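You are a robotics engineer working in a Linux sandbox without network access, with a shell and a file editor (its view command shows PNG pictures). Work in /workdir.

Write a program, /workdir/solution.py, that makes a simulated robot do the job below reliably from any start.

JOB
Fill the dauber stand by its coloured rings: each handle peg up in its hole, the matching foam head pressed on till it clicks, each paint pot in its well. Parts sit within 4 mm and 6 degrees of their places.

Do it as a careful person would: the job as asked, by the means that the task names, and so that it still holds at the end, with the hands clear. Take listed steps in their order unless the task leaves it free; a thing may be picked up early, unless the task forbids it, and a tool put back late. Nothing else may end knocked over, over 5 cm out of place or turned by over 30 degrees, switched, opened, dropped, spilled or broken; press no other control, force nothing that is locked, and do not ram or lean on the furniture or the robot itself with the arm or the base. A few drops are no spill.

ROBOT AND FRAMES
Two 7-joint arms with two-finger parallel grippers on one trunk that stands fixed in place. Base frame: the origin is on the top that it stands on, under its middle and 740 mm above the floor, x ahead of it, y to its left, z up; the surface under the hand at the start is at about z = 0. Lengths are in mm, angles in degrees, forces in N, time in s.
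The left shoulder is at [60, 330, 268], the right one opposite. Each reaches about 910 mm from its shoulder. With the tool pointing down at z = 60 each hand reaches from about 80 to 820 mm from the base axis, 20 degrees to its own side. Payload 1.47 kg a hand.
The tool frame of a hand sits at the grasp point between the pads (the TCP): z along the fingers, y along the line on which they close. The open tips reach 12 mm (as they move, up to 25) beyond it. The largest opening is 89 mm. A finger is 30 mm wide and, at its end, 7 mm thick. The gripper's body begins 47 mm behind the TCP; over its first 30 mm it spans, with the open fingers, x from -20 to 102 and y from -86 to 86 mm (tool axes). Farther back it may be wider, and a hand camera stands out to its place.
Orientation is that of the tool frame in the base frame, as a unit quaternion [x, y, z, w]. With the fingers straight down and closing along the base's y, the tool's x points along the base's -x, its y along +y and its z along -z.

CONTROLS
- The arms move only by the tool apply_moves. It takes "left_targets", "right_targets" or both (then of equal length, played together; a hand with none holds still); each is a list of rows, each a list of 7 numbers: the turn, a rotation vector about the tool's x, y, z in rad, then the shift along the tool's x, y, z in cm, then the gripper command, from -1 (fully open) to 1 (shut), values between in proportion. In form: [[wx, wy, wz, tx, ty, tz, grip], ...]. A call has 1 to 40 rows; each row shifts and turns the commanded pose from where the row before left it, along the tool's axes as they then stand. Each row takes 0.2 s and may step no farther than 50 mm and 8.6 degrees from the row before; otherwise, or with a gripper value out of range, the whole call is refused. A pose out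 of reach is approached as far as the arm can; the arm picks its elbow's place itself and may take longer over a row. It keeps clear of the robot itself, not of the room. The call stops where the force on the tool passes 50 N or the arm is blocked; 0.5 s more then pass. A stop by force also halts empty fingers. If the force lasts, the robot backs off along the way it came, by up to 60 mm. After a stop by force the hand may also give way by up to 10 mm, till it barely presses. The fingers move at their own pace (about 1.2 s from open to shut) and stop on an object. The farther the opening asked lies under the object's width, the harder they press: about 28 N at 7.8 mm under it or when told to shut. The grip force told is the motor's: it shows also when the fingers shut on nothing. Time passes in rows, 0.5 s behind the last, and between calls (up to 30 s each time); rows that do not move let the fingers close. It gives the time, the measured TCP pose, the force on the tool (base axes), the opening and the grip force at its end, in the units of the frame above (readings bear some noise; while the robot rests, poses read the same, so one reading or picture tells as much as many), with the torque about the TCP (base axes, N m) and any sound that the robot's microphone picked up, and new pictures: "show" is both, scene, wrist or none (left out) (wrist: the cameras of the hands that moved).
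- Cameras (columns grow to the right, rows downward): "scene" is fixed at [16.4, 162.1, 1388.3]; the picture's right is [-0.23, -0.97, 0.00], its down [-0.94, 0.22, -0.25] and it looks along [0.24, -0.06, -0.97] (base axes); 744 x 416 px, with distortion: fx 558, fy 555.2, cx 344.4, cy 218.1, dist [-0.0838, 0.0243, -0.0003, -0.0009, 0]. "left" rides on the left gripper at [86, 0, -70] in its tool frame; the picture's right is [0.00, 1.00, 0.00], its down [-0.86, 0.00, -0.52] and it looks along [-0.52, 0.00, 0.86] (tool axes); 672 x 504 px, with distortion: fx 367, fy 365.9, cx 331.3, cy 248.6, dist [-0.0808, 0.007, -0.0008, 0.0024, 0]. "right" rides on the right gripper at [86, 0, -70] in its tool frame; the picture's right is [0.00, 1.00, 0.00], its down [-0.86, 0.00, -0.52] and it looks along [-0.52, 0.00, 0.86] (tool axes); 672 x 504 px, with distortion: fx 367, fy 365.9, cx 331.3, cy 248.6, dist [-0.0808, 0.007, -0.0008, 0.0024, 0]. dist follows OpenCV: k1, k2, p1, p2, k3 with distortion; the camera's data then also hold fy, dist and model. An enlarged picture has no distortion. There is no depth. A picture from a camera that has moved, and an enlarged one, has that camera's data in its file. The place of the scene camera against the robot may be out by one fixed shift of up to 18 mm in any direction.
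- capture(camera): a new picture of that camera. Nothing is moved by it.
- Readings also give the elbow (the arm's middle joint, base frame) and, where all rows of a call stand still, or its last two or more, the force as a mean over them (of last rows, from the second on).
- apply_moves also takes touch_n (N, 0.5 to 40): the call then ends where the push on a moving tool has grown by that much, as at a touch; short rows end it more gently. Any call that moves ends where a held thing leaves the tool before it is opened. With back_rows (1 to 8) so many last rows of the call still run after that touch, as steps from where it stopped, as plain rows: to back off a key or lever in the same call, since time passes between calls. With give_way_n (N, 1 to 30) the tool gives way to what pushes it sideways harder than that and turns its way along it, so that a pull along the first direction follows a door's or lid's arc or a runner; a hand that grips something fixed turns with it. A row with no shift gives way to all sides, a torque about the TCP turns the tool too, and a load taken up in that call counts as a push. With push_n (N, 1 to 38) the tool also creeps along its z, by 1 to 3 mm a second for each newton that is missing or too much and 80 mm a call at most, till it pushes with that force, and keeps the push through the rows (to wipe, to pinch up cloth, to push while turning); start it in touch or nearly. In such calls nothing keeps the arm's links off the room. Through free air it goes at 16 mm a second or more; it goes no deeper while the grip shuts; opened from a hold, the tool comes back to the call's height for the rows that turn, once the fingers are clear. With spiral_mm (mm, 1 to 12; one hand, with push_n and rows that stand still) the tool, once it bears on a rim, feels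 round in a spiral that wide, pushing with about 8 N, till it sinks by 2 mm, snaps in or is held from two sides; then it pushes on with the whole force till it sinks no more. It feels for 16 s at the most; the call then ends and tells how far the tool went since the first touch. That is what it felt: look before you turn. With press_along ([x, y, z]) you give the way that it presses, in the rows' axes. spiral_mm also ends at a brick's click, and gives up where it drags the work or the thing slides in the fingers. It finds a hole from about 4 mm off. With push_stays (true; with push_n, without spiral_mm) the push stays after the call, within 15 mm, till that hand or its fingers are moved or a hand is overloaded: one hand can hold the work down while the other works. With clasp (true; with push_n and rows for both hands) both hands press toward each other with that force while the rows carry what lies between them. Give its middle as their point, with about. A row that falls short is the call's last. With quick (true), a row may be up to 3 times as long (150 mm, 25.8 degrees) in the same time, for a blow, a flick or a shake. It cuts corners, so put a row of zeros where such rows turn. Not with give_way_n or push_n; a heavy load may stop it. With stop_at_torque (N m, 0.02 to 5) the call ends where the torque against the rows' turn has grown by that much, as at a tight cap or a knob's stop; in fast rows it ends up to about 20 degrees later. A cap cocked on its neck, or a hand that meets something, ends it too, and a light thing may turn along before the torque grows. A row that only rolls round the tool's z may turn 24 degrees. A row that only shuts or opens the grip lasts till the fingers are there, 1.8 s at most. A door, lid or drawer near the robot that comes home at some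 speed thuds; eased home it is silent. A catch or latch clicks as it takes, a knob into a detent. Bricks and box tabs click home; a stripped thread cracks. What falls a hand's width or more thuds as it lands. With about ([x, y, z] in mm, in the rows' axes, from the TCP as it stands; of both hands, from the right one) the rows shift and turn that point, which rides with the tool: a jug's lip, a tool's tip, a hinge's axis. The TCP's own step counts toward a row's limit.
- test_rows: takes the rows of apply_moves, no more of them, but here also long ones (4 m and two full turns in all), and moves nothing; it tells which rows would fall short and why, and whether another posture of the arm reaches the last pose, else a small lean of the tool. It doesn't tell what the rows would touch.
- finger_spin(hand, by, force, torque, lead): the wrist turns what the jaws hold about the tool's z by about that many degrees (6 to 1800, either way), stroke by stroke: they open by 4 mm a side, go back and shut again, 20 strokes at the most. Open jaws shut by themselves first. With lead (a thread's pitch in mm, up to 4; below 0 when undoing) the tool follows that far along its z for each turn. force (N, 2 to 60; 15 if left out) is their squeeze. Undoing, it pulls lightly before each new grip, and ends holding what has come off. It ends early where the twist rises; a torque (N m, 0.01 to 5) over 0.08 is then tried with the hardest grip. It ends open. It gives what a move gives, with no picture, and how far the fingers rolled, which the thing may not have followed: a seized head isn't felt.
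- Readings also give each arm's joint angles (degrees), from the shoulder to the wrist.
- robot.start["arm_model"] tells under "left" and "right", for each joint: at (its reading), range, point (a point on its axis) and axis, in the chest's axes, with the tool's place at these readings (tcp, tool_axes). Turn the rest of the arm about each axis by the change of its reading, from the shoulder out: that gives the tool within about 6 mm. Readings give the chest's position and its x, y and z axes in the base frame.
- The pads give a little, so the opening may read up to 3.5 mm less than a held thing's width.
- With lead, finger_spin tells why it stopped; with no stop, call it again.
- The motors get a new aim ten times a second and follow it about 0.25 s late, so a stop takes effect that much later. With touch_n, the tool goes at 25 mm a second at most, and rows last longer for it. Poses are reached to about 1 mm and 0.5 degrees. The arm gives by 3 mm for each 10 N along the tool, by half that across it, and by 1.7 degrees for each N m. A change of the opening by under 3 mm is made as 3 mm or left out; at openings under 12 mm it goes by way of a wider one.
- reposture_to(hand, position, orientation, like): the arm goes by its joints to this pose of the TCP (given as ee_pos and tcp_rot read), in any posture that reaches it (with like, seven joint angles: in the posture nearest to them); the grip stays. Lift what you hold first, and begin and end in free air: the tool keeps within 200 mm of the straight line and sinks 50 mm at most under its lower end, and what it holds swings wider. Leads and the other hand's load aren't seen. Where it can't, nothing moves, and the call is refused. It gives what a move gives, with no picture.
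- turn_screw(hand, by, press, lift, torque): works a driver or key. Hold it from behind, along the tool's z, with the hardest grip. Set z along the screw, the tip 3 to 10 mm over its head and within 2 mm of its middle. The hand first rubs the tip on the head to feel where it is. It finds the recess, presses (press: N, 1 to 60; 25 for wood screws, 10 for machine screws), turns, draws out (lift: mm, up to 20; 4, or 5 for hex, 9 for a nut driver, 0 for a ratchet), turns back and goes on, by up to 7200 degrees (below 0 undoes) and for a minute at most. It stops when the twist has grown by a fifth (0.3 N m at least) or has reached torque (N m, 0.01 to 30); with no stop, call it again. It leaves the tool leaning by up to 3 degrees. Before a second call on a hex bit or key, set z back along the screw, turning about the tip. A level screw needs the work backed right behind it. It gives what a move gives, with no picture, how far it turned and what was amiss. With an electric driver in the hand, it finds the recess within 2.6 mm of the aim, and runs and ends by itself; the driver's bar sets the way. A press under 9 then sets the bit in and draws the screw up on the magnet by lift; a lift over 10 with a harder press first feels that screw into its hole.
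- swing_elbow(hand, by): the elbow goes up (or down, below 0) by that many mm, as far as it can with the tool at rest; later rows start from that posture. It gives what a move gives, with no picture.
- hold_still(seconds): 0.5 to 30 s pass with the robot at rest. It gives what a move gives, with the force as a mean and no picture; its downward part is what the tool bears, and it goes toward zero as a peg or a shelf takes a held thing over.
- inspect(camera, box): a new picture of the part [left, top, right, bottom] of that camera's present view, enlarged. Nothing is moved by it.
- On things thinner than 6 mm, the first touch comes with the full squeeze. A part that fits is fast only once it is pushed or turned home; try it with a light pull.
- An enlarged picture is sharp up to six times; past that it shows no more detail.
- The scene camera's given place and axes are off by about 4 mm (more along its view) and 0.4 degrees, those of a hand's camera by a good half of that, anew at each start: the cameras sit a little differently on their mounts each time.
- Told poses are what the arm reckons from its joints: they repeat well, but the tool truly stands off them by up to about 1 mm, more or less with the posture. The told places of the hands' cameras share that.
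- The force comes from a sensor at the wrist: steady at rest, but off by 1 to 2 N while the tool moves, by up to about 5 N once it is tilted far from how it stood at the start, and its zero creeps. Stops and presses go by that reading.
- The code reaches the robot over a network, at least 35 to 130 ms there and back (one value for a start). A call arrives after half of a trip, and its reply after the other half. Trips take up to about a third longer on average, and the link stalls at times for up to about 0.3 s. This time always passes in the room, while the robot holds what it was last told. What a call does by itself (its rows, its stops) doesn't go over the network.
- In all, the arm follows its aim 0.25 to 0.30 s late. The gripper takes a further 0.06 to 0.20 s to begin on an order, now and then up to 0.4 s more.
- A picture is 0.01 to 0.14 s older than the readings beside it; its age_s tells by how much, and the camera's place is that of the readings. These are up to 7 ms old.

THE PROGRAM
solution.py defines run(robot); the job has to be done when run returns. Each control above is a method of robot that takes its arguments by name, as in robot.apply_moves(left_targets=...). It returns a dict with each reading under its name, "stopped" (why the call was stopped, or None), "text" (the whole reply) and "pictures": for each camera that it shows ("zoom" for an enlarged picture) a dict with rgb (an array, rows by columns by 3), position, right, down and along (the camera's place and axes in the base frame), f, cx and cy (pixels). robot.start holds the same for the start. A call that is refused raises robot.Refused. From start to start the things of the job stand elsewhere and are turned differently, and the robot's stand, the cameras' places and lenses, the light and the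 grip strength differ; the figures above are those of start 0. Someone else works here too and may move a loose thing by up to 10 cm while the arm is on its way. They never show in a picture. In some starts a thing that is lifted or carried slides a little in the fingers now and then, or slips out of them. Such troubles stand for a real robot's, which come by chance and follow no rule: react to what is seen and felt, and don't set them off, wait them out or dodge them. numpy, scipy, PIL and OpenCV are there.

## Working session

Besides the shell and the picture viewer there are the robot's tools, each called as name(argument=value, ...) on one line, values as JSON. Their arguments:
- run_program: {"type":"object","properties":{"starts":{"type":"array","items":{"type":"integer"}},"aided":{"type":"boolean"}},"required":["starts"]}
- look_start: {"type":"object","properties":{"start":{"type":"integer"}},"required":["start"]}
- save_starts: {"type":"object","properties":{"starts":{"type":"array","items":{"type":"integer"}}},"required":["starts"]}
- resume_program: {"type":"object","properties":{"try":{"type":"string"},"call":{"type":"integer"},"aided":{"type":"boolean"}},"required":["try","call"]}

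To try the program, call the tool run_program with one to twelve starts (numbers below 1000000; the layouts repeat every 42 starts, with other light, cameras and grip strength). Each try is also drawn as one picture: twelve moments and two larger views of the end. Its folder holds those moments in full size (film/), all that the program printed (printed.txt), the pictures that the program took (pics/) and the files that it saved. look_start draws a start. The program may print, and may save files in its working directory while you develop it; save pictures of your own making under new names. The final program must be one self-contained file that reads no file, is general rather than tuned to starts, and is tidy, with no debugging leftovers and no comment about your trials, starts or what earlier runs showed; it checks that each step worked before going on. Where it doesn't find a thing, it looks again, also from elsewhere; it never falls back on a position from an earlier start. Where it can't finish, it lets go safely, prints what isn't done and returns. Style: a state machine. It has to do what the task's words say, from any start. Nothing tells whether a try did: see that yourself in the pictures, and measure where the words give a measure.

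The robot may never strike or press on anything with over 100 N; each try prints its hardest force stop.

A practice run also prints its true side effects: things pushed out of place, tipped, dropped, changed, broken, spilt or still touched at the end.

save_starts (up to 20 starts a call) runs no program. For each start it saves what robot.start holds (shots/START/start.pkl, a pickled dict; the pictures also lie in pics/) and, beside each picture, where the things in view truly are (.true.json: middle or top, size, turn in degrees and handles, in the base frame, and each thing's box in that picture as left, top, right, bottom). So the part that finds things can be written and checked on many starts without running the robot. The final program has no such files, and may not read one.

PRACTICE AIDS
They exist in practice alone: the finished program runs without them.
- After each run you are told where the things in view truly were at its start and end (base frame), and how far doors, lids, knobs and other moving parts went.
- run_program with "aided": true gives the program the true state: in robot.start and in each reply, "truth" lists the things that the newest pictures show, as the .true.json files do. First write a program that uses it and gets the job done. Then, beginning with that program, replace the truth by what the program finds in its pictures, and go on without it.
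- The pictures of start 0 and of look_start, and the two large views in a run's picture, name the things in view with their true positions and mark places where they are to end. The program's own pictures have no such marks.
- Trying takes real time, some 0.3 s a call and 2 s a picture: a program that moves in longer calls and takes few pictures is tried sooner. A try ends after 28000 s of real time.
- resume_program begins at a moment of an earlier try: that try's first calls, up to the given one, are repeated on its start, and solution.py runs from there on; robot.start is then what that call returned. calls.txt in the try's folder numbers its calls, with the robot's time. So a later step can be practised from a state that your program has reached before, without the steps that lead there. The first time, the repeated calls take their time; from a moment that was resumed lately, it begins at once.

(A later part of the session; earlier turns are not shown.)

```bash
cd /workdir && cat src/p4_rig.py src/p5_plan.py
```

```text
# ---------------------------------------------------------------------------------------- motion

class Setback(Exception):
    """A step could not be planned, or it did not end as it should."""


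# A pose to work at, the pose in free air from which it is approached, and a posture for that.
Way = namedtuple("Way", "goal hover posture cost")


class Rig:
    ROW_MM, ROW_DEGREES = 46.0, 8.3
    TRANSIT_GAP = 15.0              # room kept around a hand on its way
    LANES_X = (330.0, 440.0)        # lanes this far ahead are clear of the trunk
    FREE_Z = 190.0                  # from this height on, a hand passes over everything
    WORK_GAP = 1.5                  # room needed where it takes or puts a part
    WITHDRAWAL = 54.0               # and on this much of the way back from there

    def __init__(self, robot):
        self.robot = robot
        self.reading = robot.start
        chest = np.array(robot.start["chest position"])
        self.arms = {hand: Arm(robot.start["arm_model"][hand], chest) for hand in HANDS}
        centres, radii = self.body("left")
        leftmost = max((centres[:, 1] + radii).max(), self.arms["left"].shoulder[1] + 90.0)
        self.room = Room({hand: arm.shoulder for hand, arm in self.arms.items()}, leftmost)
        self.aim = {hand: self.measured(hand) for hand in HANDS}
        self.opening = dict.fromkeys(HANDS, FULL_OPENING)
        self.load = dict.fromkeys(HANDS)        # balls around the held part, in the tool frame
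        self.heard = []

    # -- readings

    def measured(self, hand):
        return Pose(np.array(self.reading[hand + "_ee_pos"]),
                    Rotation.from_quat(self.reading[hand + "_tcp_rot"]).as_matrix())

    def joints(self, hand):
        return np.radians(self.reading[hand + "_joint angles"])

    def width(self, hand):
        return self.reading[hand + "_width"]

    def heard_click(self):
        return any("snap" in sound or "click" in sound for sound in self.heard)

    def call(self, control, **arguments):
        try:
            self.reading = getattr(self.robot, control)(**arguments)
        except self.robot.Refused as refusal:
            raise Setback(f"{control} was refused: {refusal}") from refusal
        self.heard += [line for line in self.reading["text"].splitlines() if line.startswith("heard")]
        return self.reading

    # -- plain moves

    def rows(self, hand, path):
        grip = 1.0 - 2.0 * self.opening[hand] / FULL_OPENING
        rows, last = [], self.aim[hand]
        for p, R in zip(*path):
            rows.append([*rotvec_of(last.R.T @ R).tolist(), *(last.R.T @ (p - last.p) / 10.0).tolist(), grip])
            last = Pose(p, R)
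        return rows

    def path(self, start, legs, step=ROW_MM):
        """The poses, row by row, along some legs (pose, laps)."""
        pieces = []
        for number, (goal, laps) in enumerate(legs, 1):
            moves = laps or not (np.allclose(goal.p, start.p) and np.allclose(goal.R, start.R))
            if moves or (number == len(legs) and not pieces):
                pieces.append(between(start, goal, steps_between(start, goal, step, self.ROW_DEGREES, laps), laps))
            start = goal
        return Pose(*(np.concatenate(column) for column in zip(*pieces)))

    def drive(self, hand, path, **options):
        """Run along a path; False if the arm was stopped or fell short."""
        rows = self.rows(hand, path)
        for first in range(0, len(rows), 40):
            reply = self.call("apply_moves", **{hand + "_targets": rows[first:first + 40]}, **options)
            if reply["stopped"] or "out of reach" in reply["text"]:
                self.aim[hand] = self.measured(hand)
                return False
        self.aim[hand] = Pose(path.p[-1], path.R[-1])
        return True

    def line(self, hand, goal, step=ROW_MM, **options):
        return self.drive(hand, self.path(self.aim[hand], [(goal, 0)], step), **options)

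    def shift(self, hand, by, step=ROW_MM, **options):
        aim = self.aim[hand]
        return self.line(hand, Pose(aim.p + by, aim.R), step, **options)

    def grip(self, hand, opening):
        self.opening[hand] = opening
        self.shift(hand, np.zeros(3))
        return self.width(hand)

    def sink_to(self, hand, goal):
        """Come down to a pose closely, in stages that each make up for half of what the last one missed."""
        for height in (12.0, 6.0, 0.0):
            stage = goal.p + height * UP
            self.must(self.line(hand, Pose(stage, goal.R), 8.0), hand)
            self.aim[hand] = Pose((stage + self.measured(hand).p) / 2, goal.R)

    def photograph(self, hand):
        """The hand camera's picture data, taken at rest."""
        self.shift(hand, np.zeros(3), show="wrist")
        self.aim[hand] = self.measured(hand)
        return self.reading["pictures"][hand]

    def in_reach(self, hand, path):
        """The robot's own word on whether it can run a path without meeting itself."""
        rows = self.rows(hand, path)
        return "every row is in reach" in self.robot.test_rows(**{hand + "_targets": rows[:40]})["text"]

    # -- clearance

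    def hand_shape(self, hand, opening=None):
        """The hand with what it holds."""
        if self.load[hand] is not None:
            return np.vstack([hand_balls(self.width(hand)), self.load[hand]])
        return hand_balls(self.opening[hand] if opening is None else opening)

    def body(self, hand):
        """Balls that wrap an arm and its hand as they now stand: centres and radii."""
        centres, radii, tool = self.arms[hand].balls(self.joints(hand)[None])
        balls = hand_balls(self.width(hand))
        balls = np.vstack([balls[balls[:, 3] > 0], [0.0, 0.0, 0.0, 55.0]])
        return np.vstack([centres[0], tool.p + balls[:, :3] @ tool.R[0].T]), np.append(radii, balls[:, 3])

    def arm_clearance(self, hand, postures, alone=False):
        """For each posture, the least room around the arm's links, and (unless alone) to the other arm."""
        room, other = self.room, HANDS[hand == "left"]
        centres, radii, tool = self.arms[hand].balls(postures)
        gaps = np.min([room.gap_to_things(centres) - 10.0, room.gap_to_trunk(centres), room.gap_to_walls(centres),
                       room.gap_to_pedestal(centres, other)], axis=0)
        gaps[:, -4:] = np.minimum(gaps[:, -4:], room.gap_to_pedestal(centres[:, -4:], hand) + 5.0)
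        if alone:
            return (gaps - radii).min(axis=1)
        hand_part = np.array([[0, 0, -20, 50], [0, 40, -80, 55], [0, -40, -80, 55], [85, 0, -85, 35], [0, 0, -150, 60.0]])
        centres = np.concatenate([centres, tool.p[:, None] + hand_part[:, :3] @ tool.R.transpose(0, 2, 1)], axis=1)
        theirs, their_radii = self.body(other)
        apart = (np.linalg.norm(centres[:, :, None] - theirs, axis=-1) - their_radii).min(axis=2)
        return np.minimum((gaps - radii).min(axis=1), (apart - np.append(radii, hand_part[:, 3])).min(axis=1) - 10.0)

    def is_clear(self, hand, start, postures, tight_ends=()):
        """Whether a run of postures keeps its distance; less room will do near those ends (0, -1) that are tight."""
        postures = np.vstack([start, postures])
        postures = np.insert(postures, np.arange(1, len(postures)), (postures[1:] + postures[:-1]) / 2, axis=0)
        tool = self.arms[hand].forward(postures)[2]
        around_hand, wanted = self.room.hand_clearance(tool, self.hand_shape(hand)), self.TRANSIT_GAP
        for end in tight_ends:
            away = (np.linalg.norm((tool.p - tool.p[end])[:, :2], axis=1)
                    + 60.0 * np.linalg.norm(tool.R - tool.R[end], axis=(1, 2)))
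            wanted = np.minimum(wanted, min(around_hand[end], 5.0) - 1.5 + 0.12 * away)
        around_arm = self.arm_clearance(hand, postures)
        return np.all(around_hand >= wanted) and around_arm.min() >= min(0.0, around_arm[0] - 1.5)

    # -- planning

    def strain(self, hand, postures, goals, hovers, alone=False):
        """How ill some postures at the hover poses suit the work below and the way up; infinite if not at all."""
        arm = self.arms[hand]
        above = Pose(np.maximum(hovers.p, [-np.inf, -np.inf, self.FREE_Z]), hovers.R)
        halfway = Pose((hovers.p + above.p) / 2, hovers.R)
        risen = arm.slide(postures, hovers, halfway)
        stages = np.vstack([arm.slide(postures, hovers, goals), postures, risen, arm.slide(risen, halfway, above)])
        errors = np.linalg.norm(arm.forward(stages)[2].p - np.vstack([goals.p, hovers.p, halfway.p, above.p]),
                                axis=1)
        room = np.where((errors < 3.0) & (arm.slack(stages) > 3.0), self.arm_clearance(hand, stages, alone), -1.0)
        room, awkwardness = room.reshape(4, -1), arm.awkwardness(stages).reshape(4, -1)
        least = room[:2].min(axis=0)
        strain = awkwardness.max(axis=0) + 0.25 * np.maximum(0.0, 40.0 - least) + 30.0 * (room.min(axis=0) < 0.0)
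        return np.where(least < 0.0, np.inf, strain)

    def ways(self, hand, goals, hovers, penalties, opening, skip=(), alone=False, keep=6):
        """The best ways to work at one of some poses, cheapest first."""
        if not len(goals.p):
            return []
        arm, balls = self.arms[hand], hand_balls(opening)
        gaps = np.min([self.room.hand_clearance(Pose(goals.p + back * unit(hovers.p - goals.p), goals.R), balls, skip)
                       for back in np.linspace(0.0, self.WITHDRAWAL, 4)], axis=0)
        aloft = self.room.hand_clearance(hovers, self.hand_shape(hand, opening))
        costs = np.asarray(penalties, float) + 2.0 * np.maximum(0.0, 8.0 - gaps)
        usable = np.flatnonzero((gaps >= self.WORK_GAP) & (aloft >= 5.0))
        usable = usable[np.argsort(costs[usable], kind="stable")]
        ways = []
        for first in range(0, len(usable), 48):
            batch = usable[first:first + 48]
            if len(ways) >= keep and costs[batch[0]] > ways[keep - 1].cost:
                break
            index, postures = arm.postures_for(select(goals, batch))
            if not len(index):
                continue
            index = batch[index]
            goal, hover = select(goals, index), select(hovers, index)
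            postures = arm.slide(postures, goal, hover)
            total = (costs[index] + self.strain(hand, postures, goal, hover, alone)
                     + 0.04 * np.degrees(np.abs(postures - self.joints(hand)).max(axis=1)))
            for choice in np.unique(index[np.isfinite(total)]):
                best = np.argmin(np.where(index == choice, total, np.inf))
                ways.append(Way(select(goals, choice), select(hovers, choice), postures[best], total[best]))
            ways.sort(key=lambda way: way.cost)
        return ways[:keep]

    def exits(self, hand, pose, posture, z):
        """Clear ways from a pose to the height z, straight up or to a lane in front: (stops, last posture)."""
        arm, (x, y, low), upright = self.arms[hand], pose.p, tool_axes(yaw_of(pose.R))
        lane_y = np.clip(y, arm.shoulder[1] - 380.0, arm.shoulder[1] + 380.0)
        near, far = (Pose(np.array([lane_x, lane_y, z]), upright) for lane_x in self.LANES_X)
        above, lifted = np.array([x, y, z]), Pose(np.array([x, y, min(z, low + 80.0)]), pose.R)
        for stops in ([Pose(above, pose.R)], [Pose(above, upright)], [lifted, near], [lifted, far], [near],
                      [Pose(np.append(near.p[:2], low), pose.R), near]):
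            postures = arm.follow(posture, self.path(pose, [(stop, 0) for stop in stops]))
            if postures is not None and self.is_clear(hand, posture, postures, (0,)):
                yield stops, postures[-1]

    def crossings(self, hand, way, heights):
        """Pairs of a way out of the present pose and a way (backwards) into the hover pose."""
        for z in heights:
            entries = list(islice(self.exits(hand, way.hover, way.posture, z), 3))
            if entries:
                yield from product(islice(self.exits(hand, self.aim[hand], self.joints(hand), z), 3), entries)

    def routes(self, hand, way):
        """Legs to the hover pose, the plainest first; the wrist may turn either way round."""
        start = self.aim[hand]
        top = max(start.p[2], way.hover.p[2])
        turns = (0, -1 if wrapped(yaw_of(way.hover.R) - yaw_of(start.R)) > 0 else 1)
        for laps in turns:
            yield [(way.hover, laps)]
        for (out, _), (back, _) in self.crossings(hand, way, top + np.array([0.0, 45.0, 100.0, 170.0])):
            for laps in turns:
                yield [(stop, laps * (stop is back[-1])) for stop in out + back[::-1] + [way.hover]]

    def travel_by_rows(self, hand, way):
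        arm, posture = self.arms[hand], self.joints(hand)
        goal, hover = select(way.goal, None), select(way.hover, None)
        limit = self.strain(hand, way.posture[None], goal, hover)[0] + 8.0
        for legs in self.routes(hand, way):
            path = self.path(self.aim[hand], legs)
            postures = arm.follow(posture, path)
            if (postures is not None and self.strain(hand, postures[-1:], goal, hover)[0] < limit
                    and self.is_clear(hand, posture, postures, (0, -1)) and self.in_reach(hand, path)):
                self.must(self.drive(hand, path), hand)
                return True
        return False

    def travel_by_joints(self, hand, way):
        """Change the posture high above the table, then come down."""
        top = max(self.aim[hand].p[2], way.hover.p[2])
        for (out, first), (back, last) in self.crossings(hand, way, np.unique(np.maximum(top, [230.0, 290.0, 360.0]))):
            rise = self.path(self.aim[hand], [(stop, 0) for stop in out])
            if not (self.is_clear(hand, first, np.linspace(first, last, 25)) and self.in_reach(hand, rise)):
                continue
            self.must(self.drive(hand, rise), hand)
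            try:
                self.call("reposture_to", hand=hand, position=back[-1].p.tolist(), like=np.degrees(last).tolist(),
                          orientation=Rotation.from_matrix(back[-1].R).as_quat().tolist())
            except Setback:
                return False
            self.aim[hand] = self.measured(hand) if self.reading["stopped"] else back[-1]
            self.must(not self.reading["stopped"], hand)
            return self.travel_by_rows(hand, way)
        return False

    def must(self, arrived, hand):
        if not arrived:
            raise Setback(f"the {hand} arm was stopped on its way: {self.reading['stopped'] or 'out of reach'}")

    def rise(self, hand):
        """Lift the hand slowly, out of a posture from which no route can be foreseen; False if that isn't safe."""
        start = self.aim[hand]
        top = Pose(start.p + 70.0 * UP, start.R)
        path, postures = self.path(start, [(top, 0)], 12.0), self.arms[hand].slide(self.joints(hand)[None], start, top)
        return (start.p[2] < self.FREE_Z and self.room.hand_clearance(path, self.hand_shape(hand)).min() > 0.0
                and self.arm_clearance(hand, postures)[0] > 0.0 and self.in_reach(hand, path) and self.drive(hand, path))

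    def travel(self, hand, ways):
        """Go to the hover pose of the first way that works out, and return that way."""
        for way in ways:
            if self.travel_by_rows(hand, way) or self.travel_by_joints(hand, way):
                descent = self.path(self.aim[hand], [(way.goal, 0)])
                if np.allclose(way.goal.p, way.hover.p) or self.in_reach(hand, descent):
                    return way
        if ways and self.rise(hand):
            return self.travel(hand, ways)
        raise Setback(f"no way for the {hand} hand")

    def go_to_any(self, hand, poses, penalties=None):
        """Go to one of some poses in free air, the earlier ones preferred."""
        goals = Pose(*(np.array(column) for column in zip(*poses)))
        penalties = np.arange(len(poses)) if penalties is None else penalties
        return self.travel(hand, self.ways(hand, goals, goals, penalties, self.opening[hand]))



# ---------------------------------------------------------------------------------------- taking and putting

# Where on its axis a part is gripped; the openings for reaching round it, for holding it, and the least and most that
# the fingers read on it; how far above its place it is lined up, how deep it goes in, and with what force.
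Grip = namedtuple("Grip", "height wide tight least most hover depth push")
GRIPS = {"handle": Grip(83.0, 36.0, 12.2, 14.0, 22.0, 48.0, 32.0, 5.0),
         "head": Grip(25.0, 56.0, 32.0, 32.9, 43.0, 35.0, 10.0, 16.0),
         "pot": Grip(35.0, 50.0, 26.0, 30.0, 37.0, 32.0, 12.0, 5.0)}


class Errand(Enum):
    """Where a part is brought: to its place, or aside to be taken anew, standing or laid on its side."""
    HOME = auto()
    STANDING = auto()
    LYING = auto()

    @property
    def tilt(self):
        return 89.0 if self is Errand.LYING else 0.0


Plan = namedtuple("Plan", "cost hand pitch errand")     # the pitch is the tool's lean against the part's axis


class Planner:
    """Chooses the hand, the grip and the errand for a part."""
    YAWS = np.arange(0.0, 360.0, 15.0)
    LEANS = (0, 12, -12, 18, 24, -24, 35, -35, 45, -45, 55, -55, 62, -62)
    PAD = np.array([0.0, 0.0, 10.0])    # the middle of the pads, in the tool's frame
    STANDOFF = 70.0                     # from a grip back to the pose from which the part is measured
    TOO_COSTLY = 110.0

    def __init__(self, rig, eyes):
        self.rig, self.room, self.eyes = rig, rig.room, eyes

    def grasps(self, part, pitch):
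        """Tool poses that take a part at a pitch, their hover poses and their penalties.

        A low part is taken by the pads' corner, and higher still where a finger would meet the board.
        """
        grip, centre = GRIPS[part.kind], placed(part.pose, GRIPS[part.kind].height * UP)
        R = (frame_around(part.axis) if part.tilt > 5.0 else np.eye(3)) @ tool_axes(self.YAWS, pitch)
        R = R[(R[:, 2, 2] < -math.cos(math.radians(63.0))) & (np.abs(R[:, 2, 1]) < 0.24)]
        floor = part.middle[2] - part.solid.rest_height(part.axis)
        floors = [floor, BOARD_TOP] if floor < BOARD_TOP - 3.0 else [floor]
        R, floors = np.tile(R, (len(floors), 1, 1)), np.repeat(floors, len(R))
        to_corner = np.outer(np.sign(R[:, 2, 0]), [-15.0, 0.0, 0.0]) + fingertip(grip.least) * UP - self.PAD
        depths = centre[2] - floors - 3.0 - np.abs(R[:, 2, 1]) * (grip.wide / 2 + 7.0)
        share = np.clip(1.0 + depths / (to_corner * R[:, 2]).sum(axis=1), 0.0, 0.7)
        p = centre - np.einsum("nij,nj->ni", R, self.PAD + share[:, None] * to_corner)
        back = UP if part.profile == "handle in socket" else -R[:, :, 2]
        penalties = 20.0 * np.abs(R[:, 2, 1]) + 25.0 * (1.0 + R[:, 2, 2]) + 30.0 * share ** 2
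        return Pose(p, R), Pose(p + self.STANDOFF * back, R), penalties

    def pick_ways(self, hand, part, pitch, alone=False):
        return self.rig.ways(hand, *self.grasps(part, pitch), GRIPS[part.kind].wide, [part], alone)

    def floors(self, part, errand):
        """The spots on which an errand may end, with their penalties."""
        home = self.eyes.home_of(part).p
        if errand is Errand.HOME:
            return home[None], np.zeros(1)
        if part.kind == "handle":
            spots = np.array([[*xy, BOARD_TOP] for xy in self.room.sockets]).reshape(-1, 3)
            return spots, 0.02 * np.linalg.norm(spots - home, axis=1)
        spots, gaps = self.room.free_spots([part])
        detours = np.linalg.norm(spots - home, axis=1) + np.linalg.norm(spots - part.middle, axis=1)
        off_centre = np.maximum(0.0, np.abs(spots[:, 1]) - 150.0)      # the other hand may have to take over
        penalties = 0.25 * np.maximum(0.0, 110.0 - gaps) + 0.02 * detours + (0.03 if part.tilt > 5.0 else 0.2) * off_centre
        best = [index for index in np.argsort(penalties)[:12] if gaps[index] > 45.0]
        return spots[best], penalties[best]

    @staticmethod
    def setting(part, held, R, floor):
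        """The tool's pose at which a held part rests on a spot."""
        middle = floor + part.solid.rest_height(R @ held.R[:, 2]) * UP
        return Pose(middle - R @ placed(held, part.solid.middle), R)

    def place_ways(self, hand, part, held, errand, alone=False):
        axis, grip = held.R[:, 2], GRIPS[part.kind]
        pitch = math.degrees(math.atan2(-axis[0], -axis[2]))
        R = tool_axes(0.0, pitch - math.copysign(errand.tilt, pitch))
        if not errand.tilt:
            R = righting(R @ axis) @ R
        floors, penalties = self.floors(part, errand)
        goals = [self.setting(part, held, spin @ R, floor) for floor in floors for spin in about_z(self.YAWS)]
        goals = Pose(np.reshape([goal.p for goal in goals], (-1, 3)), np.array([goal.R for goal in goals]))
        hovers = Pose(goals.p + grip.hover * UP, goals.R)
        return self.rig.ways(hand, goals, hovers, np.repeat(penalties, len(self.YAWS)), grip.wide, [part], alone)

    def errands(self, part):
        """What may be done with a part as it rests, the most direct first, with the leans to put it down at."""
        if part.kind == "handle" or part.tilt < 5.0:
            yield Errand.HOME, self.LEANS[:7] if part.tilt < 5.0 else self.LEANS
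        yield Errand.STANDING, self.LEANS
        if part.tilt > 45.0 and part.kind != "handle":
            yield Errand.LYING, self.LEANS

    def plan(self, part, hands, failures):
        """The cheapest plan for the most direct errand; each failure of a hand and pitch adds to its cost."""
        for errand, leans in self.errands(part):
            best = Plan(self.TOO_COSTLY, None, None, errand)
            for (rank, hand), lean in product(enumerate(hands), leans):
                pitch = lean + math.copysign(errand.tilt, lean)
                penalty = 12.0 * rank + 30.0 * failures[hand, pitch]
                if part.tilt < 45.0:        # a very low or a raised camera sees little of what is under the part
                    penalty += max(0.3 * lean, 1.5 * (lean - 20.0), -0.6 * lean)
                picks = penalty + 8.0 < best.cost and self.pick_ways(hand, part, pitch, alone=True)
                if picks and penalty + picks[0].cost < best.cost:
                    puts = self.place_ways(hand, part, relative(picks[0].goal, part.pose), errand, alone=True)
                    if puts and penalty + picks[0].cost + puts[0].cost < best.cost:
                        best = Plan(penalty + picks[0].cost + puts[0].cost, hand, pitch, errand)
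            if best.hand:
                return best
        failures.clear()
        raise Setback(f"no hand can get at the {part.name}")
```

```bash
cd /workdir && cat src/p6_job.py
```

```text
# ---------------------------------------------------------------------------------------- the job

class State(Enum):
    SURVEY = auto()         # find the stand and the board
    SWEEP = auto()          # calibrate the cameras on the stand's rings, and look for the parts
    CHOOSE = auto()         # the next part: handles, then heads, then pots
    SEARCH = auto()         # look for a missing part from more sides
    APPROACH = auto()       # hover at the part and measure it
    GRASP = auto()
    CARRY = auto()
    ALIGN = auto()          # measure the part in the hand against its place
    INSERT = auto()
    SET_DOWN = auto()       # on a free spot, to take the part anew
    RELEASE = auto()        # let go and see that the part stays
    RECOVER = auto()
    GIVE_UP = auto()        # put down a part that can be brought nowhere
    INSPECT = auto()        # look over the filled stand
    FINISH = auto()
    DONE = auto()


class Job:
    SETBACKS = 8                # after so many, a part is given up
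    TURNS = 14                  # and after so many turns
    OVERSHOOT = 16.0            # how far past its place a part is lowered, should it not bear before
    FEELERS = np.vstack([np.zeros(3), 1.15 * circle(6), [[2.4, 0.0, 0.0], [-2.4, 0.0, 0.0]]])
    SURVEY_Y = {"right": (-220.0, -100.0, -340.0), "left": (220.0, 100.0, 160.0)}

    def __init__(self, robot):
        self.rig = Rig(robot)
        self.room = self.rig.room
        self.room.parts = {(kind, colour): Part(kind, colour) for kind in KINDS for colour in range(len(COLOURS))}
        self.eyes = Eyes(self.room)
        self.planner = Planner(self.rig, self.eyes)
        self.hand, self.parked = "right", set()
        self.pictures = []                      # of the survey and the sweep
        self.surveyed = False
        self.inspections = 0
        self.setbacks, self.turns = Counter(), Counter()    # by part; under None, of the survey
        self.failures = defaultdict(Counter)                # by part: the hands and pitches that failed to take it
        self.part = self.plan = self.way = None
        self.held = None                        # the part's pose in the tool's frame, while it is held
        self.errand = None
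        self.retries = self.misfits = 0         # since the part was gripped: all setbacks, and those at its place

    def run(self):
        state = State.SURVEY
        while state is not State.DONE:
            state = self.step(state)

    def step(self, state):
        try:
            return getattr(self, state.name.lower())()
        except Setback as setback:
            print(f"{state.name.lower()}: {setback}")
            return State.DONE if state is State.FINISH else State.RECOVER

    # -- looking and making room

    def look(self):
        hand, rig = self.hand, self.rig
        data = rig.photograph(hand)
        return Picture(data, self.eyes.cameras[hand], rig.measured(hand).p, rig.width(hand))

    def view(self, target, yaw, distance=300.0, slants=(22.0, 35.0, 10.0)):
        """A picture of a target, from as near to a side as the arm can get."""
        mount, poses, penalties = self.eyes.cameras[self.hand].mount, [], []
        if self.held is None:
            self.rig.opening[self.hand] = FULL_OPENING
        for rank, slant in enumerate(slants):
            for aside in (0, 20, -20, 40, -40, 70, -70, 110, -110, 180):
                R = tool_axes(yaw + aside, slant - Camera.TILT)
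                poses.append(Pose(target - R @ (mount.p + distance * mount.R[:, 2]), R))
                penalties.append(0.25 * abs(aside) + 3.0 * rank)
        self.rig.go_to_any(self.hand, poses, penalties)
        return self.look()

    def views(self, targets, distance=300.0):
        """Pictures of those (target, yaw) that can be had, each by the hand on its side."""
        for target, yaw in targets:
            try:
                self.use(self.hands_for(target)[0])
                yield self.view(target, yaw, distance)
            except Setback as setback:
                print(f"a view is left out: {setback}")

    def vantages(self, hand):
        """Targets that cover a hand's half of the table: its end of the board, and the strip by the robot."""
        side = 1.0 if hand == "left" else -1.0
        end = np.append(self.room.board.xy + [0.0, side * 300.0], 30.0)
        return [(end, 180.0), (end, 180.0 - side * 110.0), (np.array([80.0, side * 140.0, 30.0]), 180.0)]

    def hands_for(self, point):
        """Both hands, the one that suits a point better first."""
        y = point[1] + (70.0 if self.hand == "left" else -70.0)
        return HANDS if y > 0 else HANDS[::-1]

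    def park(self, hand):
        rig, (_, wall) = self.rig, self.room.wall_limits()
        ys = (wall - 165.0, wall - 215.0) if hand == "left" else (-720.0, -560.0)
        poses = [Pose(np.array([x, y, 320.0]), tool_axes(yaw)) for y in ys for x in (330.0, 380.0)
                 for yaw in range(0, 360, 45)]
        rig.opening[hand] = FULL_OPENING
        rig.go_to_any(hand, poses, 4.0 * (np.arange(len(poses)) // 8))
        self.parked.add(hand)

    def use(self, hand):
        other = HANDS[hand == "left"]
        if other not in self.parked:
            self.park(other)
        self.parked.discard(hand)
        self.hand = hand

    # -- getting to know the table

    def survey(self):
        """Each hand looks down from high above its half; the right one then makes room for the left."""
        self.pictures = []
        for hand in HANDS[::-1]:
            if hand == "left" or self.setbacks[None]:
                self.use(hand)
            y = self.SURVEY_Y[hand][self.setbacks[None] % 3]
            self.rig.go_to_any(hand, [Pose(np.array([400.0, y + aside, z]), tool_axes(180.0, -14.0))
                                      for aside in (0.0, -50.0, -100.0, -150.0, -200.0) for z in (350.0, 320.0)])
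            self.pictures.append(self.look())
        if not self.eyes.find_stand(self.pictures):
            raise Setback("the stand is not in view")
        self.eyes.find_board(self.pictures)
        return State.SWEEP

    def sweep(self):
        for hand, yaws in (("left", (180.0, 110.0, 40.0)), ("right", (180.0, 250.0, 320.0))):
            self.use(hand)
            middle = np.append(self.room.stand.xy, 40.0)
            pictures = [self.view(middle, yaw, 290.0, (20.0, 28.0)) for yaw in yaws]
            if not self.eyes.calibrate(self.eyes.cameras[hand], pictures):
                raise Setback("the views of the stand's rings don't agree")
            self.pictures += [*pictures, *self.views(self.vantages(hand))]
            for picture in self.pictures:
                picture.classify()
            self.eyes.find_board(self.pictures)
        self.eyes.scan(self.pictures)
        self.pictures, self.surveyed = [], True
        return State.CHOOSE

    def is_due(self, part):
        """Whether a part is still to be placed and can be."""
        if part.placed or self.setbacks[part] >= self.SETBACKS or self.turns[part] >= self.TURNS:
            return False
        return part.kind != "head" or self.room.parts["handle", part.colour].placed

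    def choose(self):
        due = [part for part in self.room.parts.values() if self.is_due(part)]
        if not due:
            self.part = None
            return State.INSPECT

        def rank(part):
            setbacks = self.setbacks[part]
            turn_of_kind = KINDS.index(part.kind) + len(KINDS) * (setbacks >= self.SETBACKS // 2)
            if not part.score:      # a part whose place is unknown could be in the way of any other
                return (-1 if setbacks < 2 else turn_of_kind), setbacks, 0, 0.0
            distance = math.dist(part.middle, self.rig.aim[self.hand].p)
            return turn_of_kind, setbacks, self.hands_for(part.middle)[0] != self.hand, distance

        self.part, self.plan = min(due, key=rank), None
        self.turns[self.part] += 1
        return State.APPROACH if self.part.score else State.SEARCH

    def search(self):
        """Look where the part was last, then all over the table, from other sides each time."""
        part, turn_by = self.part, 75.0 * self.setbacks[self.part]
        targets = [] if part.pose is None else [(np.append(part.middle[:2], 30.0), yaw) for yaw in (180.0, 70.0, 290.0)]
        for hand in (self.hand, HANDS[self.hand == "left"]):
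            side = 1.0 if hand == "left" else -1.0
            spots = ((90.0, 110.0), (90.0, 380.0), (-110.0, 380.0), (-170.0, 130.0))
            targets += [(np.append(self.room.board.xy + [x, side * y], 30.0), 200.0) for x, y in spots]
            targets += [(np.array([60.0, side * y, 30.0]), 200.0) for y in (130.0, 480.0)]
        for picture in self.views([(target, yaw + turn_by) for target, yaw in targets], 260.0):
            self.eyes.review(picture)
            if part.score or self.is_home(part, picture, Eyes.AGREED):
                return State.CHOOSE
        raise Setback(f"the {part.name} is nowhere to be seen")

    def is_home(self, part, picture, least):
        """Whether a picture shows a part in its place; a head counts only once it has clicked."""
        find, share = self.eyes.at_home(part, picture)
        if share > 0.4 and find.score >= least and (part.kind != "head" or part.clicked):
            part.adopt(find, [])
            part.placed = True
        return part.placed

    # -- one part

    def approach(self):
        part, rig, grip = self.part, self.rig, GRIPS[self.part.kind]
        self.plan = self.planner.plan(part, self.hands_for(part.middle), self.failures[part])
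        self.use(self.plan.hand)
        rig.opening[self.hand] = grip.wide
        way = rig.travel(self.hand, self.planner.pick_ways(self.hand, part, self.plan.pitch))
        planned_at, planned_for, picture = part.middle, part.axis, self.look()
        there = self.eyes.examine(part, picture)
        self.eyes.review(picture)
        if not there:
            print(f"the {part.name} is not where it was seen")
        if not there or angle_between(part.axis, planned_for) > 10.0:
            return State.CHOOSE
        goals, hovers, _ = self.planner.grasps(part, self.plan.pitch)
        if not len(goals.p):
            return State.CHOOSE
        raised = (goals.p - part.middle)[:, 2] - (way.goal.p - planned_at)[2]
        same = np.argmin(np.linalg.norm(goals.R - way.goal.R, axis=(1, 2)) + 0.01 * np.abs(raised))
        goal, hover = select(goals, same), select(hovers, same)
        gaps = self.room.hand_clearance(between(hover, goal, 5), hand_balls(grip.wide), [part])
        if math.dist(goal.p, way.goal.p) > 15.0 or gaps.min() < 0.5:
            return State.CHOOSE
        self.way = way._replace(goal=goal, hover=hover)
        return State.GRASP

    def holds(self):
        grip = GRIPS[self.part.kind]
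        return grip.least < self.rig.width(self.hand) < grip.most

    def grasp(self):
        part, rig, hand, grip = self.part, self.rig, self.hand, GRIPS[self.part.kind]
        rig.must(rig.line(hand, self.way.hover), hand)
        reached = rig.line(hand, self.way.goal, touch_n=6.0)
        if reached:
            rig.grip(hand, grip.tight)
        if not (reached and self.holds()):
            rig.grip(hand, grip.wide)
            rig.line(hand, self.way.hover)
            part.views = []
            raise Setback(f"the fingers {'missed' if reached else 'met something above'} the {part.name}")
        gripped = relative(rig.measured(hand), part.pose)
        R = frame_around(gripped.R[:, 2] * [1.0, 0.0, 1.0])     # the pads centre the part and set it straight
        self.note_held(Pose(placed(gripped, grip.height * UP) * [1.0, 0.0, 1.0] - grip.height * R[:, 2], R))
        if part.profile == "handle in socket":
            self.room.sockets.append(part.pose.p[:2])
        part.profile, part.pillars, part.views = part.kind, [], []
        self.errand, self.retries, self.misfits = self.plan.errand, 0, 0
        rig.must(rig.line(hand, self.way.hover, 20.0), hand)
        return State.CARRY

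    def note_held(self, held):
        self.held = held
        self.rig.load[self.hand] = None if held is None else np.array(
            [[*placed(held, height * UP), radius] for height, radius in self.part.balls()])

    def carry(self):
        if not self.holds():
            raise Setback(f"the {self.part.name} has slipped out")
        ways = self.planner.place_ways(self.hand, self.part, self.held, self.errand)
        self.way = self.rig.travel(self.hand, ways)
        return State.ALIGN

    def align(self):
        part, rig, hand = self.part, self.rig, self.hand
        floor = joined(self.way.goal, self.held)
        floor = placed(floor, part.solid.middle) - part.solid.rest_height(floor.R[:, 2]) * UP
        for _ in range(3):
            picture = self.look()
            if not self.holds():
                raise Setback(f"the {part.name} has slipped out")
            find = self.eyes.in_hand(part, picture, self.held, rig.width(hand))
            if find.score >= Eyes.LIKELY:
                self.note_held(find.pose)
            now = joined(picture.tool, self.held)
            if self.errand is Errand.HOME:
                picture.cover(placed(now, part.solid.rim_points))
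                if not self.sees_place(picture):
                    return self.find_stand_again()
                floor = self.eyes.home_of(part).p
            R = picture.tool.R if self.errand.tilt else righting(now.R[:, 2]) @ picture.tool.R
            goal = self.planner.setting(part, self.held, R, floor)
            hover = Pose(goal.p + GRIPS[part.kind].hover * UP, R)
            off = math.dist(hover.p, picture.tool.p)
            if off > 25.0:
                raise Setback(f"the {part.name} is far from where it was brought")
            self.way = self.way._replace(goal=goal, hover=hover)
            if off < 4.0:
                break
            rig.must(rig.line(hand, hover), hand)
        return State.INSERT if self.errand is Errand.HOME or part.kind == "handle" else State.SET_DOWN

    def sees_place(self, picture):
        """Measure the stand, and for a head its peg; False if they aren't about where they were."""
        if not self.eyes.track_stand(picture):
            return False
        if self.part.kind == "head":
            handle = self.room.parts["handle", self.part.colour]
            find, _ = self.eyes.at_home(handle, picture)
            if find.score >= Eyes.GONE + 0.1:
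                handle.put(find.pose)
        return True

    def find_stand_again(self):
        picture = self.view(np.append(self.room.stand.xy, 40.0), yaw_of(self.rig.aim[self.hand].R), 340.0)
        self.eyes.find_stand([picture])
        raise Setback("the stand was not where it had been")

    def lower(self, aside, push):
        """Lower the held part till it bears, and tell how far it then is above where it should rest."""
        goal = self.way.goal
        self.rig.line(self.hand, Pose(goal.p + aside - self.OVERSHOOT * UP, goal.R), 3.0, touch_n=push)
        return self.rig.measured(self.hand).p[2] - goal.p[2]

    def insert(self):
        """Lower the part till it is home; where it meets a rim, lift it and try a little to each side."""
        part, rig, hand, goal, grip = self.part, self.rig, self.hand, self.way.goal, GRIPS[self.part.kind]
        rig.heard.clear()
        for aside in (1.0 + 0.5 * self.misfits) * self.FEELERS @ about_z(yaw_of(goal.R)).T:
            rig.sink_to(hand, Pose(goal.p + aside + (grip.depth + 4.0) * UP, goal.R))
            short = self.lower(aside, grip.push)
            bears = 3.0 - self.OVERSHOOT < short < grip.depth + 8.0
            is_in = bears and short < min(grip.depth / 2, 7.0)
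            if part.kind == "head":
                if is_in and not rig.heard_click():
                    self.lower(aside, 1.8 * grip.push)
                is_in = part.clicked = rig.heard_click()
            if is_in:
                return State.RELEASE
            if not (bears and self.holds()):
                break
        self.misfits += 1
        rig.line(hand, self.way.hover, 15.0)
        raise Setback(f"the {part.name} did not go home; it stopped {short:.0f} mm above its place")

    def set_down(self):
        short = self.lower(np.zeros(3), 4.0)
        if short > 12.0:
            self.rig.line(self.hand, self.way.hover, 15.0)
            raise Setback(f"something is under the {self.part.name}")
        return State.RELEASE

    def let_go(self):
        rig, hand = self.rig, self.hand
        self.part.put(joined(rig.measured(hand), self.held))
        rig.grip(hand, GRIPS[self.part.kind].wide)
        self.note_held(None)
        rig.must(rig.shift(hand, Rig.WITHDRAWAL * UP, 20.0), hand)

    def release(self):
        part, self.plan = self.part, None
        self.let_go()
        picture = self.look()
        if self.errand is Errand.HOME:
            if not self.is_home(part, picture, Eyes.GONE):
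                part.lose()
                raise Setback(f"the {part.name} is not in its place")
        else:
            if part.kind == "handle":
                self.room.sockets = [xy for xy in self.room.sockets if math.dist(xy, part.pose.p[:2]) > SOCKET_RADIUS]
            self.eyes.examine(part, picture)
        return State.CHOOSE

    def recover(self):
        """Count the setback, and take up the work at a step that fits how things now stand."""
        self.setbacks[self.part] += 1
        if self.part is None:
            return State.SURVEY if not self.surveyed and self.setbacks[None] < 5 else State.FINISH
        if self.held is None:
            if self.plan is not None:
                self.failures[self.part][self.plan.hand, self.plan.pitch] += 1
            return State.CHOOSE
        if not self.holds():
            below = joined(self.rig.measured(self.hand), self.held)
            self.part.put(Pose(np.append(below.p[:2], self.room.floor_at(below.p)), np.eye(3)))
            self.part.lose()
            self.note_held(None)
            return State.CHOOSE
        self.retries += 1
        if self.retries > 5:
            return State.GIVE_UP
        if self.errand is Errand.HOME and self.retries > 2:
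            self.errand = Errand.STANDING
            self.failures[self.part][self.plan.hand, self.plan.pitch] += 2
        return State.CARRY

    def give_up(self):
        """Put the held part down right where the hand is."""
        rig, hand = self.rig, self.hand
        try:
            rig.shift(hand, -rig.aim[hand].p[2] * UP, touch_n=4.0)
        finally:
            self.let_go()
        return State.CHOOSE

    # -- the end

    def inspect(self):
        """See from two sides that all that was placed still is."""
        self.inspections += 1
        middle = np.append(self.room.stand.xy, 70.0)
        pictures = [self.view(middle, yaw, 300.0, (35.0, 22.0)) for yaw in (0.0, 120.0 if self.hand == "left" else 240.0)]
        if not any(self.eyes.track_stand(picture) for picture in pictures):
            self.eyes.find_stand(pictures)
        for part in self.room.parts.values():
            sightings = [self.eyes.at_home(part, picture) for picture in pictures] if part.placed else []
            scores = [find.score for find, share in sightings if share > 0.6]
            if scores and max(scores) < Eyes.GONE:
                print(f"the {part.name} is no longer in its place")
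                part.lose()
        undone = any(self.is_due(part) for part in self.room.parts.values())
        return State.CHOOSE if undone and self.inspections < 3 else State.FINISH

    def finish(self):
        undone = [part.name for part in self.room.parts.values() if not part.placed]
        print("Not done: " + ", ".join(undone) if undone else "The stand is filled.")
        self.park(self.hand)
        return State.DONE


def run(robot):
    Job(robot).run()
```

```bash
cd /workdir && cat dev/sim.py dev/rp.py dev/trace.py dev/tr.sh dev/ed.py dev/pm.py; cat /tmp/t.py; ls dev runs
```

```text
"""Offline check of the planning: kinematic stand-in + eyes that know the truth."""
import numpy as np,pickle,json,sys,os,time,math
sys.path.insert(0,'/workdir/dev')
def load():
    import glob
    S={'__name__':'sol'}; import types
    m=types.ModuleType('sol'); sys.modules['sol']=m
    src=''.join(open(f).read() for f in sorted(glob.glob('/workdir/src/p*.py'))); open('/tmp/sol_%d.py'%os.getpid(),'w').write(src)
    exec(compile(src,'/tmp/sol_%d.py'%os.getpid(),'exec'),m.__dict__); return m
M=load(); globals().update({k:v for k,v in M.__dict__.items() if not k.startswith('__')})
NAME={'handle':'dauber handle','head':'foam head','pot':'paint pot'}
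class Fake:
    class Refused(Exception): pass
    def __init__(s,n):
        s.start=pickle.load(open(f'/workdir/shots/{n}/start.pkl','rb')); s.th={}
        for c in ['scene','left','right']:
            for t in json.load(open(f'/workdir/shots/{n}/pics/000_{c}.true.json'))['things']: s.th[t['name']]=t
        s.r=dict(s.start); s.t=0; s.job=None
        s.arm={h:Arm(s.start['arm_model'][h],np.array(s.start['chest position'])) for h in HANDS}
        s.q={h:np.radians(s.start[h+'_joint angles']) for h in s.arm}; s.nrep=0; s.log=[]
        s.cmd={h:Pose(np.array(s.start[h+'_ee_pos']),Rotation.from_quat(s.start[h+'_tcp_rot']).as_matrix()) for h in s.arm}
    def rep(s,h,text=''):
        s.r=dict(s.r); s.r[h+'_ee_pos']=s.cmd[h].p.tolist(); s.r[h+'_tcp_rot']=Rotation.from_matrix(s.cmd[h].R).as_quat().tolist()
        s.r[h+'_joint angles']=np.degrees(s.q[h]).tolist(); s.r['time']=round(s.t,1); s.r['stopped']=None; s.r['text']=text; s.r[h+'_ft_force']=[0,0,0]; return s.r
    def apply_moves(s,**k):
        h='left' if 'left_targets' in k else 'right'; j=s.job; stop=None; text=''
        for r in k[h+'_targets']:
            assert np.linalg.norm(r[:3])<.1501 and np.linalg.norm(r[3:6])<5,r
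            p,R=s.cmd[h]; s.cmd[h]=Pose(p+R@np.array(r[3:6])*10,R@turn(r[:3])); s.t+=.2
            if 'touch_n' in k and j.held is not None and s.cmd[h].p[2]<j.way.goal.p[2]:
                s.cmd[h].p[2]=j.way.goal.p[2]; stop='the force on the tool changed by as much as was asked'; text='heard: snap' if j.part.kind=='head' else ''
            s.q[h]=s.arm[h].approach(s.q[h][None],s.cmd[h],3)[0][0]; w=(1-r[6])*44.5
            s.r[h+'_width']=max(w,{'handle':19.7,'head':34.3,'pot':34.1}[j.part.kind]) if j.part else w
            s.log.append((h,s.q[h].copy()))
            if stop: break
        s.t+=.6; r=s.rep(h,text); r['stopped']=stop; r['pictures']={h:None}; return r
    def hold_still(s,seconds): s.t+=seconds; return s.rep('left')
    def test_rows(s,**k): return {'text':'every row is in reach'}
    def reposture_to(s,hand,position,orientation,like):
        s.cmd[hand]=Pose(np.array(position),Rotation.from_quat(orientation).as_matrix()); q=np.radians(like)
        s.t+=.7+np.degrees(abs(q-s.q[hand]).max())/50; s.q[hand]=q; s.nrep+=1; return s.rep(hand)
class Pic:
    def __init__(s,tool): s.tool=tool
    def cover(s,*a): pass
    def classify(s): pass
def make(n,seed=0,tweak=None):
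    f=Fake(n); job=Job(f); f.job=job; rig,room,eyes=job.rig,job.room,job.eyes; th=f.th; rng=np.random.default_rng(seed+n)
    if tweak: tweak(th,rng)
    def look():
        rig.photograph(job.hand); return Pic(rig.measured(job.hand))
    job.look=look
    st=th.get('dauber stand') or {'centre':np.array(th['white dauber handle']['centre'])-[19,218,0],'yaw':-90}
    def find_stand(p): room.move_stand(Place(np.array(st['centre'][:2],float),st['yaw']+90.0)); return True
    def find_board(p): room.board=Place(room.stand.xy+[62.0,0],0.0)
    def calibrate(c,p): eyes.ring_colours=list(np.random.default_rng(n+seed).permutation(5)); return True
    def scan(p):
        for (kind,c),part in room.parts.items():
            t=th.get(f'{COLOURS[c]} {NAME[kind]}')
            if part.pose is not None: continue
            if t is None: t={'centre':[150,-130,21],'tilt':0}
            a=rng.uniform(0,2*np.pi)
            if 5<t['tilt']<135 and seed<10: a=min(np.radians(t['yaw']+np.array([90,-90])),key=lambda a:room.on_board_by(np.array(t['centre'])+20*np.array([np.cos(a),np.sin(a),0])))
            tl=np.radians(t['tilt']); ax=np.array([np.cos(a)*np.sin(tl),np.sin(a)*np.sin(tl),np.cos(tl)]); R=frame_around(ax)
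            part.adopt(Find(.9,Pose(np.array(t['centre'])-R@part.solid.middle,R),'handle in socket' if kind=='handle' and t['tilt']<5 else kind),[])
    def examine(part,p):
        ax=part.axis
        if part.tilt<5: ax=UP
        R=frame_around(ax); part.adopt(Find(.9,Pose(part.middle-R@part.solid.middle,R),'handle in socket' if part.kind=='handle' and part.tilt<5 else part.kind),[]); return True
    eyes.find_stand,eyes.find_board,eyes.calibrate,eyes.scan,eyes.examine=find_stand,find_board,calibrate,scan,examine
    eyes.review=lambda *a:None; eyes.track_stand=lambda p:True
    eyes.at_home=lambda part,p:(Find(.9,eyes.home_of(part),part.kind),1.0)
    eyes.in_hand=lambda part,p,held,w:Find(.9,held,part.kind)
    return f,job
def one(n,seed=0,verbose=False,tweak=None):
    f,job=make(n,seed,tweak); out=[]; M.print=lambda *a:(out.append(f'[{job.part.name if job.part else ""}] '+' '.join(a)),verbose and print('  >>',*a))
    plans=[]; p0=job.planner.plan
    def plan(*a):
        r=p0(*a); plans.append(f"{a[0].name.split()[1][:2]}:{r.hand[0]}{r.pitch:.0f}{'' if r.errand is Errand.HOME else r.errand.name[0]}"); return r
    job.planner.plan=plan
    t=time.process_time(); job.run()
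    from collections import Counter
    return f"{n} t {f.t:.0f} rep {f.nrep} cpu {time.process_time()-t:.0f} "+' '.join(plans)+''.join(f'\n      {c}x {m}' for m,c in Counter(out).items() if m!='[] The stand is filled.')
if __name__=='__main__':
    np.set_printoptions(precision=1,suppress=True,linewidth=200)
    from multiprocessing import Pool
    a=sys.argv[1:]; seed=int(os.environ.get('SEED',0))
    ns=range(42) if a==['all'] else list(map(int,a))
    def safe(n):
        try: return one(n,seed)
        except Exception:
            import traceback; return f'{n} '+traceback.format_exc()
    with Pool(2) as P:
        for r in P.imap(safe,ns): print(r.replace('ha:','').replace('he:','').replace('po:',''),flush=True)
from runpics import *
def world(d):
    """room+eyes as after the calibration of a run; pictures by number"""
    d='/workdir/runs/'+d; L=open(d+'/trace.txt').read()
    room=Room({'left':np.array([60,330,268.]),'right':np.array([60,-330,268.])},500); eyes=Eyes(room)
    room.parts={(k,c):Part(k,c) for k in KINDS for c in range(5)}
    m=re.findall(r'calibrate True (\[.*?\]) (\S+) .*board (\[.*?\])',L)[-1]
    room.stand=Place(nums(m[0]),float(m[1])); room.board=Place(nums(m[2]),0.0); eyes.ring_colours=[4,3,2,1,0]
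    return room,eyes,{n:(get,name,state,lines) for n,get,name,state,lines in runpics(d)}
def truths(d):
    L=open('/workdir/runs/'+d+'/trace.txt').read(); T={}
    for m in re.finditer(r'seen (\w+) (\w+) [\d.]+ v\d (\[.*?\]) tilt \S+ ERR (\[.*?\]) /(\d+)',L):
        T.setdefault((m[2],COLOURS.index(m[1])),(nums(m[3])-nums(m[4]),float(m[5])))
    return T


# ---- development trace (not part of the final program)
import time as _time, traceback as _tb
def run(robot):
    np.set_printoptions(precision=1,suppress=True,linewidth=200)
    F=open('trace.txt','w'); truth={}; n=[0]
    def log(*a): F.write(' '.join(map(str,a))+'\n'); F.flush()
    job=Job(robot); rig,eyes,room=job.rig,job.eyes,job.room
    def err(part,pose=None):
        name=f"{COLOURS[part.colour]} "+{'handle':'dauber handle','head':'foam head','pot':'paint pot'}[part.kind] if part.colour<5 else ''
        t=truth.get(name); pose=pose or part.pose
        if pose is None: return 'nopose'
        m=placed(pose,part.solid.middle); s=f"{m} tilt {angle_between(pose.R[:,2],UP):.1f}"
        return s+(f" ERR {m-t['centre']} /{t['tilt']}" if t else '')
    call0=rig.call
    def call(control,**k):
        r=call0(control,**k)
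        for t in r.get('truth',[]) or []: truth[t['name']]=t
        h=job.hand; notes=[l for l in r['text'].splitlines() if l.startswith(('heard','note','spiral')) or 'out of reach' in l]
        if r['stopped'] or notes or control!='apply_moves' or 'push_n' in k:
            log('    call',control,{a:b for a,b in k.items() if 'targets' not in a and a not in('position','orientation','like')},'t',r['time'],'stopped:',r['stopped'],notes,'z',rig.measured(h).p,'w',rig.width(h),'F',r[h+'_ft_force'])
            if 'push_n' in k: log('      ',r['text'][:300].replace('\n',' | '))
        return r
    rig.call=call
    tr0=robot.test_rows
    def in_reach(hand,path):
        t=tr0(**{hand+'_targets':rig.rows(hand,path)[:40]})['text']
        if 'every row' not in t: log('    test_rows',path.p[-1],t[:400])
        return 'every row is in reach' in t
    rig.in_reach=in_reach
    ph0=rig.photograph
    def ph(h):
        a=rig.aim[h]; d=ph0(h); n[0]+=1; m=rig.measured(h)
        log(f"    pic {n[0]} {h} tcp {m.p.tolist()} w {rig.width(h)} yaw {yaw_of(m.R):.0f} lean {math.degrees(math.asin(-m.R[2,0])):.0f} track {np.linalg.norm(a.p-m.p):.1f} {np.degrees(np.linalg.norm(rotvec_of(a.R.T@m.R))):.2f}"); return d
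    rig.photograph=ph
    def wrap(o,name,f):
        g=getattr(o,name)
        def w(*a,**k):
            r=g(*a,**k); log('   ',name,f(r,*a)); return r
        setattr(o,name,w)
    wrap(eyes,'examine',lambda r,p,pic:f"{r} {p.score:.2f} {p.profile} v{len(p.views)} {err(p)}")
    wrap(eyes,'in_hand',lambda r,p,pic,held,w:f"{r.score:.2f} foot {r.pose.p} was {held.p} axis {np.degrees(r.pose.R[:2,2])} was {np.degrees(held.R[:2,2])} {err(p,joined(pic.tool,r.pose))}")
    wrap(eyes,'at_home',lambda r,p,pic:f"{p.name} {r[0].score:.2f} share {r[1]:.2f} {err(p,r[0].pose)}")
    wrap(eyes,'track_stand',lambda r,pic:f"{r} {room.stand.xy.round(2).tolist()} {room.stand.yaw:.2f}")
    wrap(eyes,'calibrate',lambda r,c,pics:f"{r} {room.stand.xy.round(2).tolist()} {room.stand.yaw:.2f} mount {c.mount.p.round(3).tolist()} {np.degrees(rotvec_of(c.told_mount.R.T@c.mount.R)).round(4).tolist()} cast {c.cast.round(4).tolist()} board {room.board.xy.round(1).tolist()}")
    wrap(job.planner,'plan',lambda r,p,h,fl:f"{r.hand} pitch {r.pitch} {r.errand.name} cost {r.cost:.0f}")
    wrap(rig,'sink_to',lambda r,h,g:f"{rig.measured(h).p-g.p} t {rig.reading['time']}")
    sc0=eyes.scan; known={}
    def scan(pics):
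        sc0(pics)
        for p in room.parts.values():
            k=(round(p.score,2),None if p.pose is None else tuple(p.middle.round()))
            if known.get(p)!=k and not p.placed and (p is not job.part or len(pics)>1 or not known.get(p,(0,))[0]): log('      seen',p.name,f"{p.score:.2f} v{len(p.views)}",err(p))
            known[p]=k
    eyes.scan=scan
    st0=job.step
    def step(s):
        t=_time.process_time(); log(s.name,job.part.name if job.part else '',f"t {rig.reading['time']}")
        try: r=st0(s)
        except Exception: log(_tb.format_exc()); raise
        if r is State.RECOVER: log('  !! SETBACK')
        if _time.process_time()-t>6: log(f'    cpu {_time.process_time()-t:.0f}')
        return r
    job.step=step
    import builtins
    def pr(*a): log('  >>',*a); builtins.print(*a)
    globals()['print']=pr
    job.run(); log('END',rig.reading['time'],'cpu',_time.process_time())
#!/bin/sh
sed -e 's/stopped in row \([0-9]*\) ([a-z]* hand): the force on the tool changed by as much as was asked; the commanded pose now lies on the row.s line, as far along as the tool got/TOUCH\1/' -e 's/call apply_moves//' -e 's/ \+/ /g' -e 's/tcp \[/[/' "$@" | grep -v -e '^CHOOSE' -e '^CARRY' -e '^GRASP' -e '^ALIGN' -e '^INSERT' -e '^RELEASE' -e '^ cpu'
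def sub(f,a,b):
    f=f if '/' in f else __import__('glob').glob(f'/workdir/src/{f}*.py')[0]
    s=open(f).read(); assert s.count(a)==1,(f,a,s.count(a)); open(f,'w').write(s.replace(a,b))
def cut(f,a,b,new):
    f=f if '/' in f else __import__('glob').glob(f'/workdir/src/{f}*.py')[0]
    s=open(f).read(); i=s.index(a); j=s.index(b,i) if b else len(s); open(f,'w').write(s[:i]+new+s[j:])
"""montage of trace pictures: pm.py RUN n n n ..."""
import sys,glob,cv2,numpy as np
d='/workdir/runs/'+sys.argv[1]; files=sorted(f for f in glob.glob(d+'/pics/*.png') if '/000_' not in f); T=[]
for n in map(int,sys.argv[2:]):
    im=cv2.imread(files[n-1]); cv2.putText(im,str(n),(5,25),0,.8,(0,0,255),2); T.append(im)
c=min(3,len(T)) if len(T)!=4 else 2
while len(T)%c: T.append(T[0]*0)
cv2.imwrite('/tmp/m.png',np.vstack([np.hstack(T[i:i+c]) for i in range(0,len(T),c)]))
from rp import *
room,eyes,P=world('016_start72'); part=room.parts['pot',RED]; pos=np.array([364,293,9.])
for n in (58,59,60,61,63):
    p=P[n][0](); pose=Pose(pos,np.eye(3)); mid=placed(pose,part.solid.middle)
    f=eyes.search(part,[p],Seed(p.project(mid),22.5,RESTS['pot']),14.); fb=eyes.search(eyes.blanks['pot'],[p],Seed(p.project(mid),22.5,RESTS['pot']),14.)
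    S=Sighting(p,eyes.blanks['pot'].solid,pose); px=S.patches[S.materials==PAINTED]
    print(n,round(f.score,2),round(fb.score,2),f.pose.p,eyes.colour_of('pot',p,f),len(px),np.array(paint_and_wood(*np.median(p.lookup(p.chroma,px),axis=0))),'seeds',[np.round(s.pixel-p.project(pos+39*UP)) for s in eyes.seeds(eyes.blanks['pot'],p)][:3], 'lid',p.lookup(p.rgb,p.project(pos+45*UP)),p.lookup(p.chroma,p.project(pos+45*UP)))
dev:
collect.py
d1.py
d2.py
d3.py
d4.py
data.py
dbg1.py
e1.py
e2.py
e3.py
e4.py
ed.py
fake.py
fake2.py
inh.py
kin.py
mont.py
ortho.py
pm.py
rp.py
runpics.py
sim.py
t1.py
t1b.py
t2.py
t3.py
tr.sh
trace.py
v1.py
v10.py
v11.py
v12.py
v13.py
v2.py
v3.py
v4.py
v5.py
v6.py
v7.py
v8.py
v9.py
vis.py
xlib.py

runs:
002_start1
005_start0
006_start5
007_start0
008_start0
008_start42
008_start84
009_start1
009_start10
009_start19
009_start22
009_start34
009_start6
009_start7
009_start8
010_start0
011_start0
012_start1
012_start10
012_start19
012_start6
013_start10
014_start0
015_start0
016_start43
016_start48
016_start52
016_start55
016_start57
016_start59
016_start61
016_start64
016_start69
016_start72
016_start76
016_start81
017_start55
018_start55
019_start55
020_start55
```

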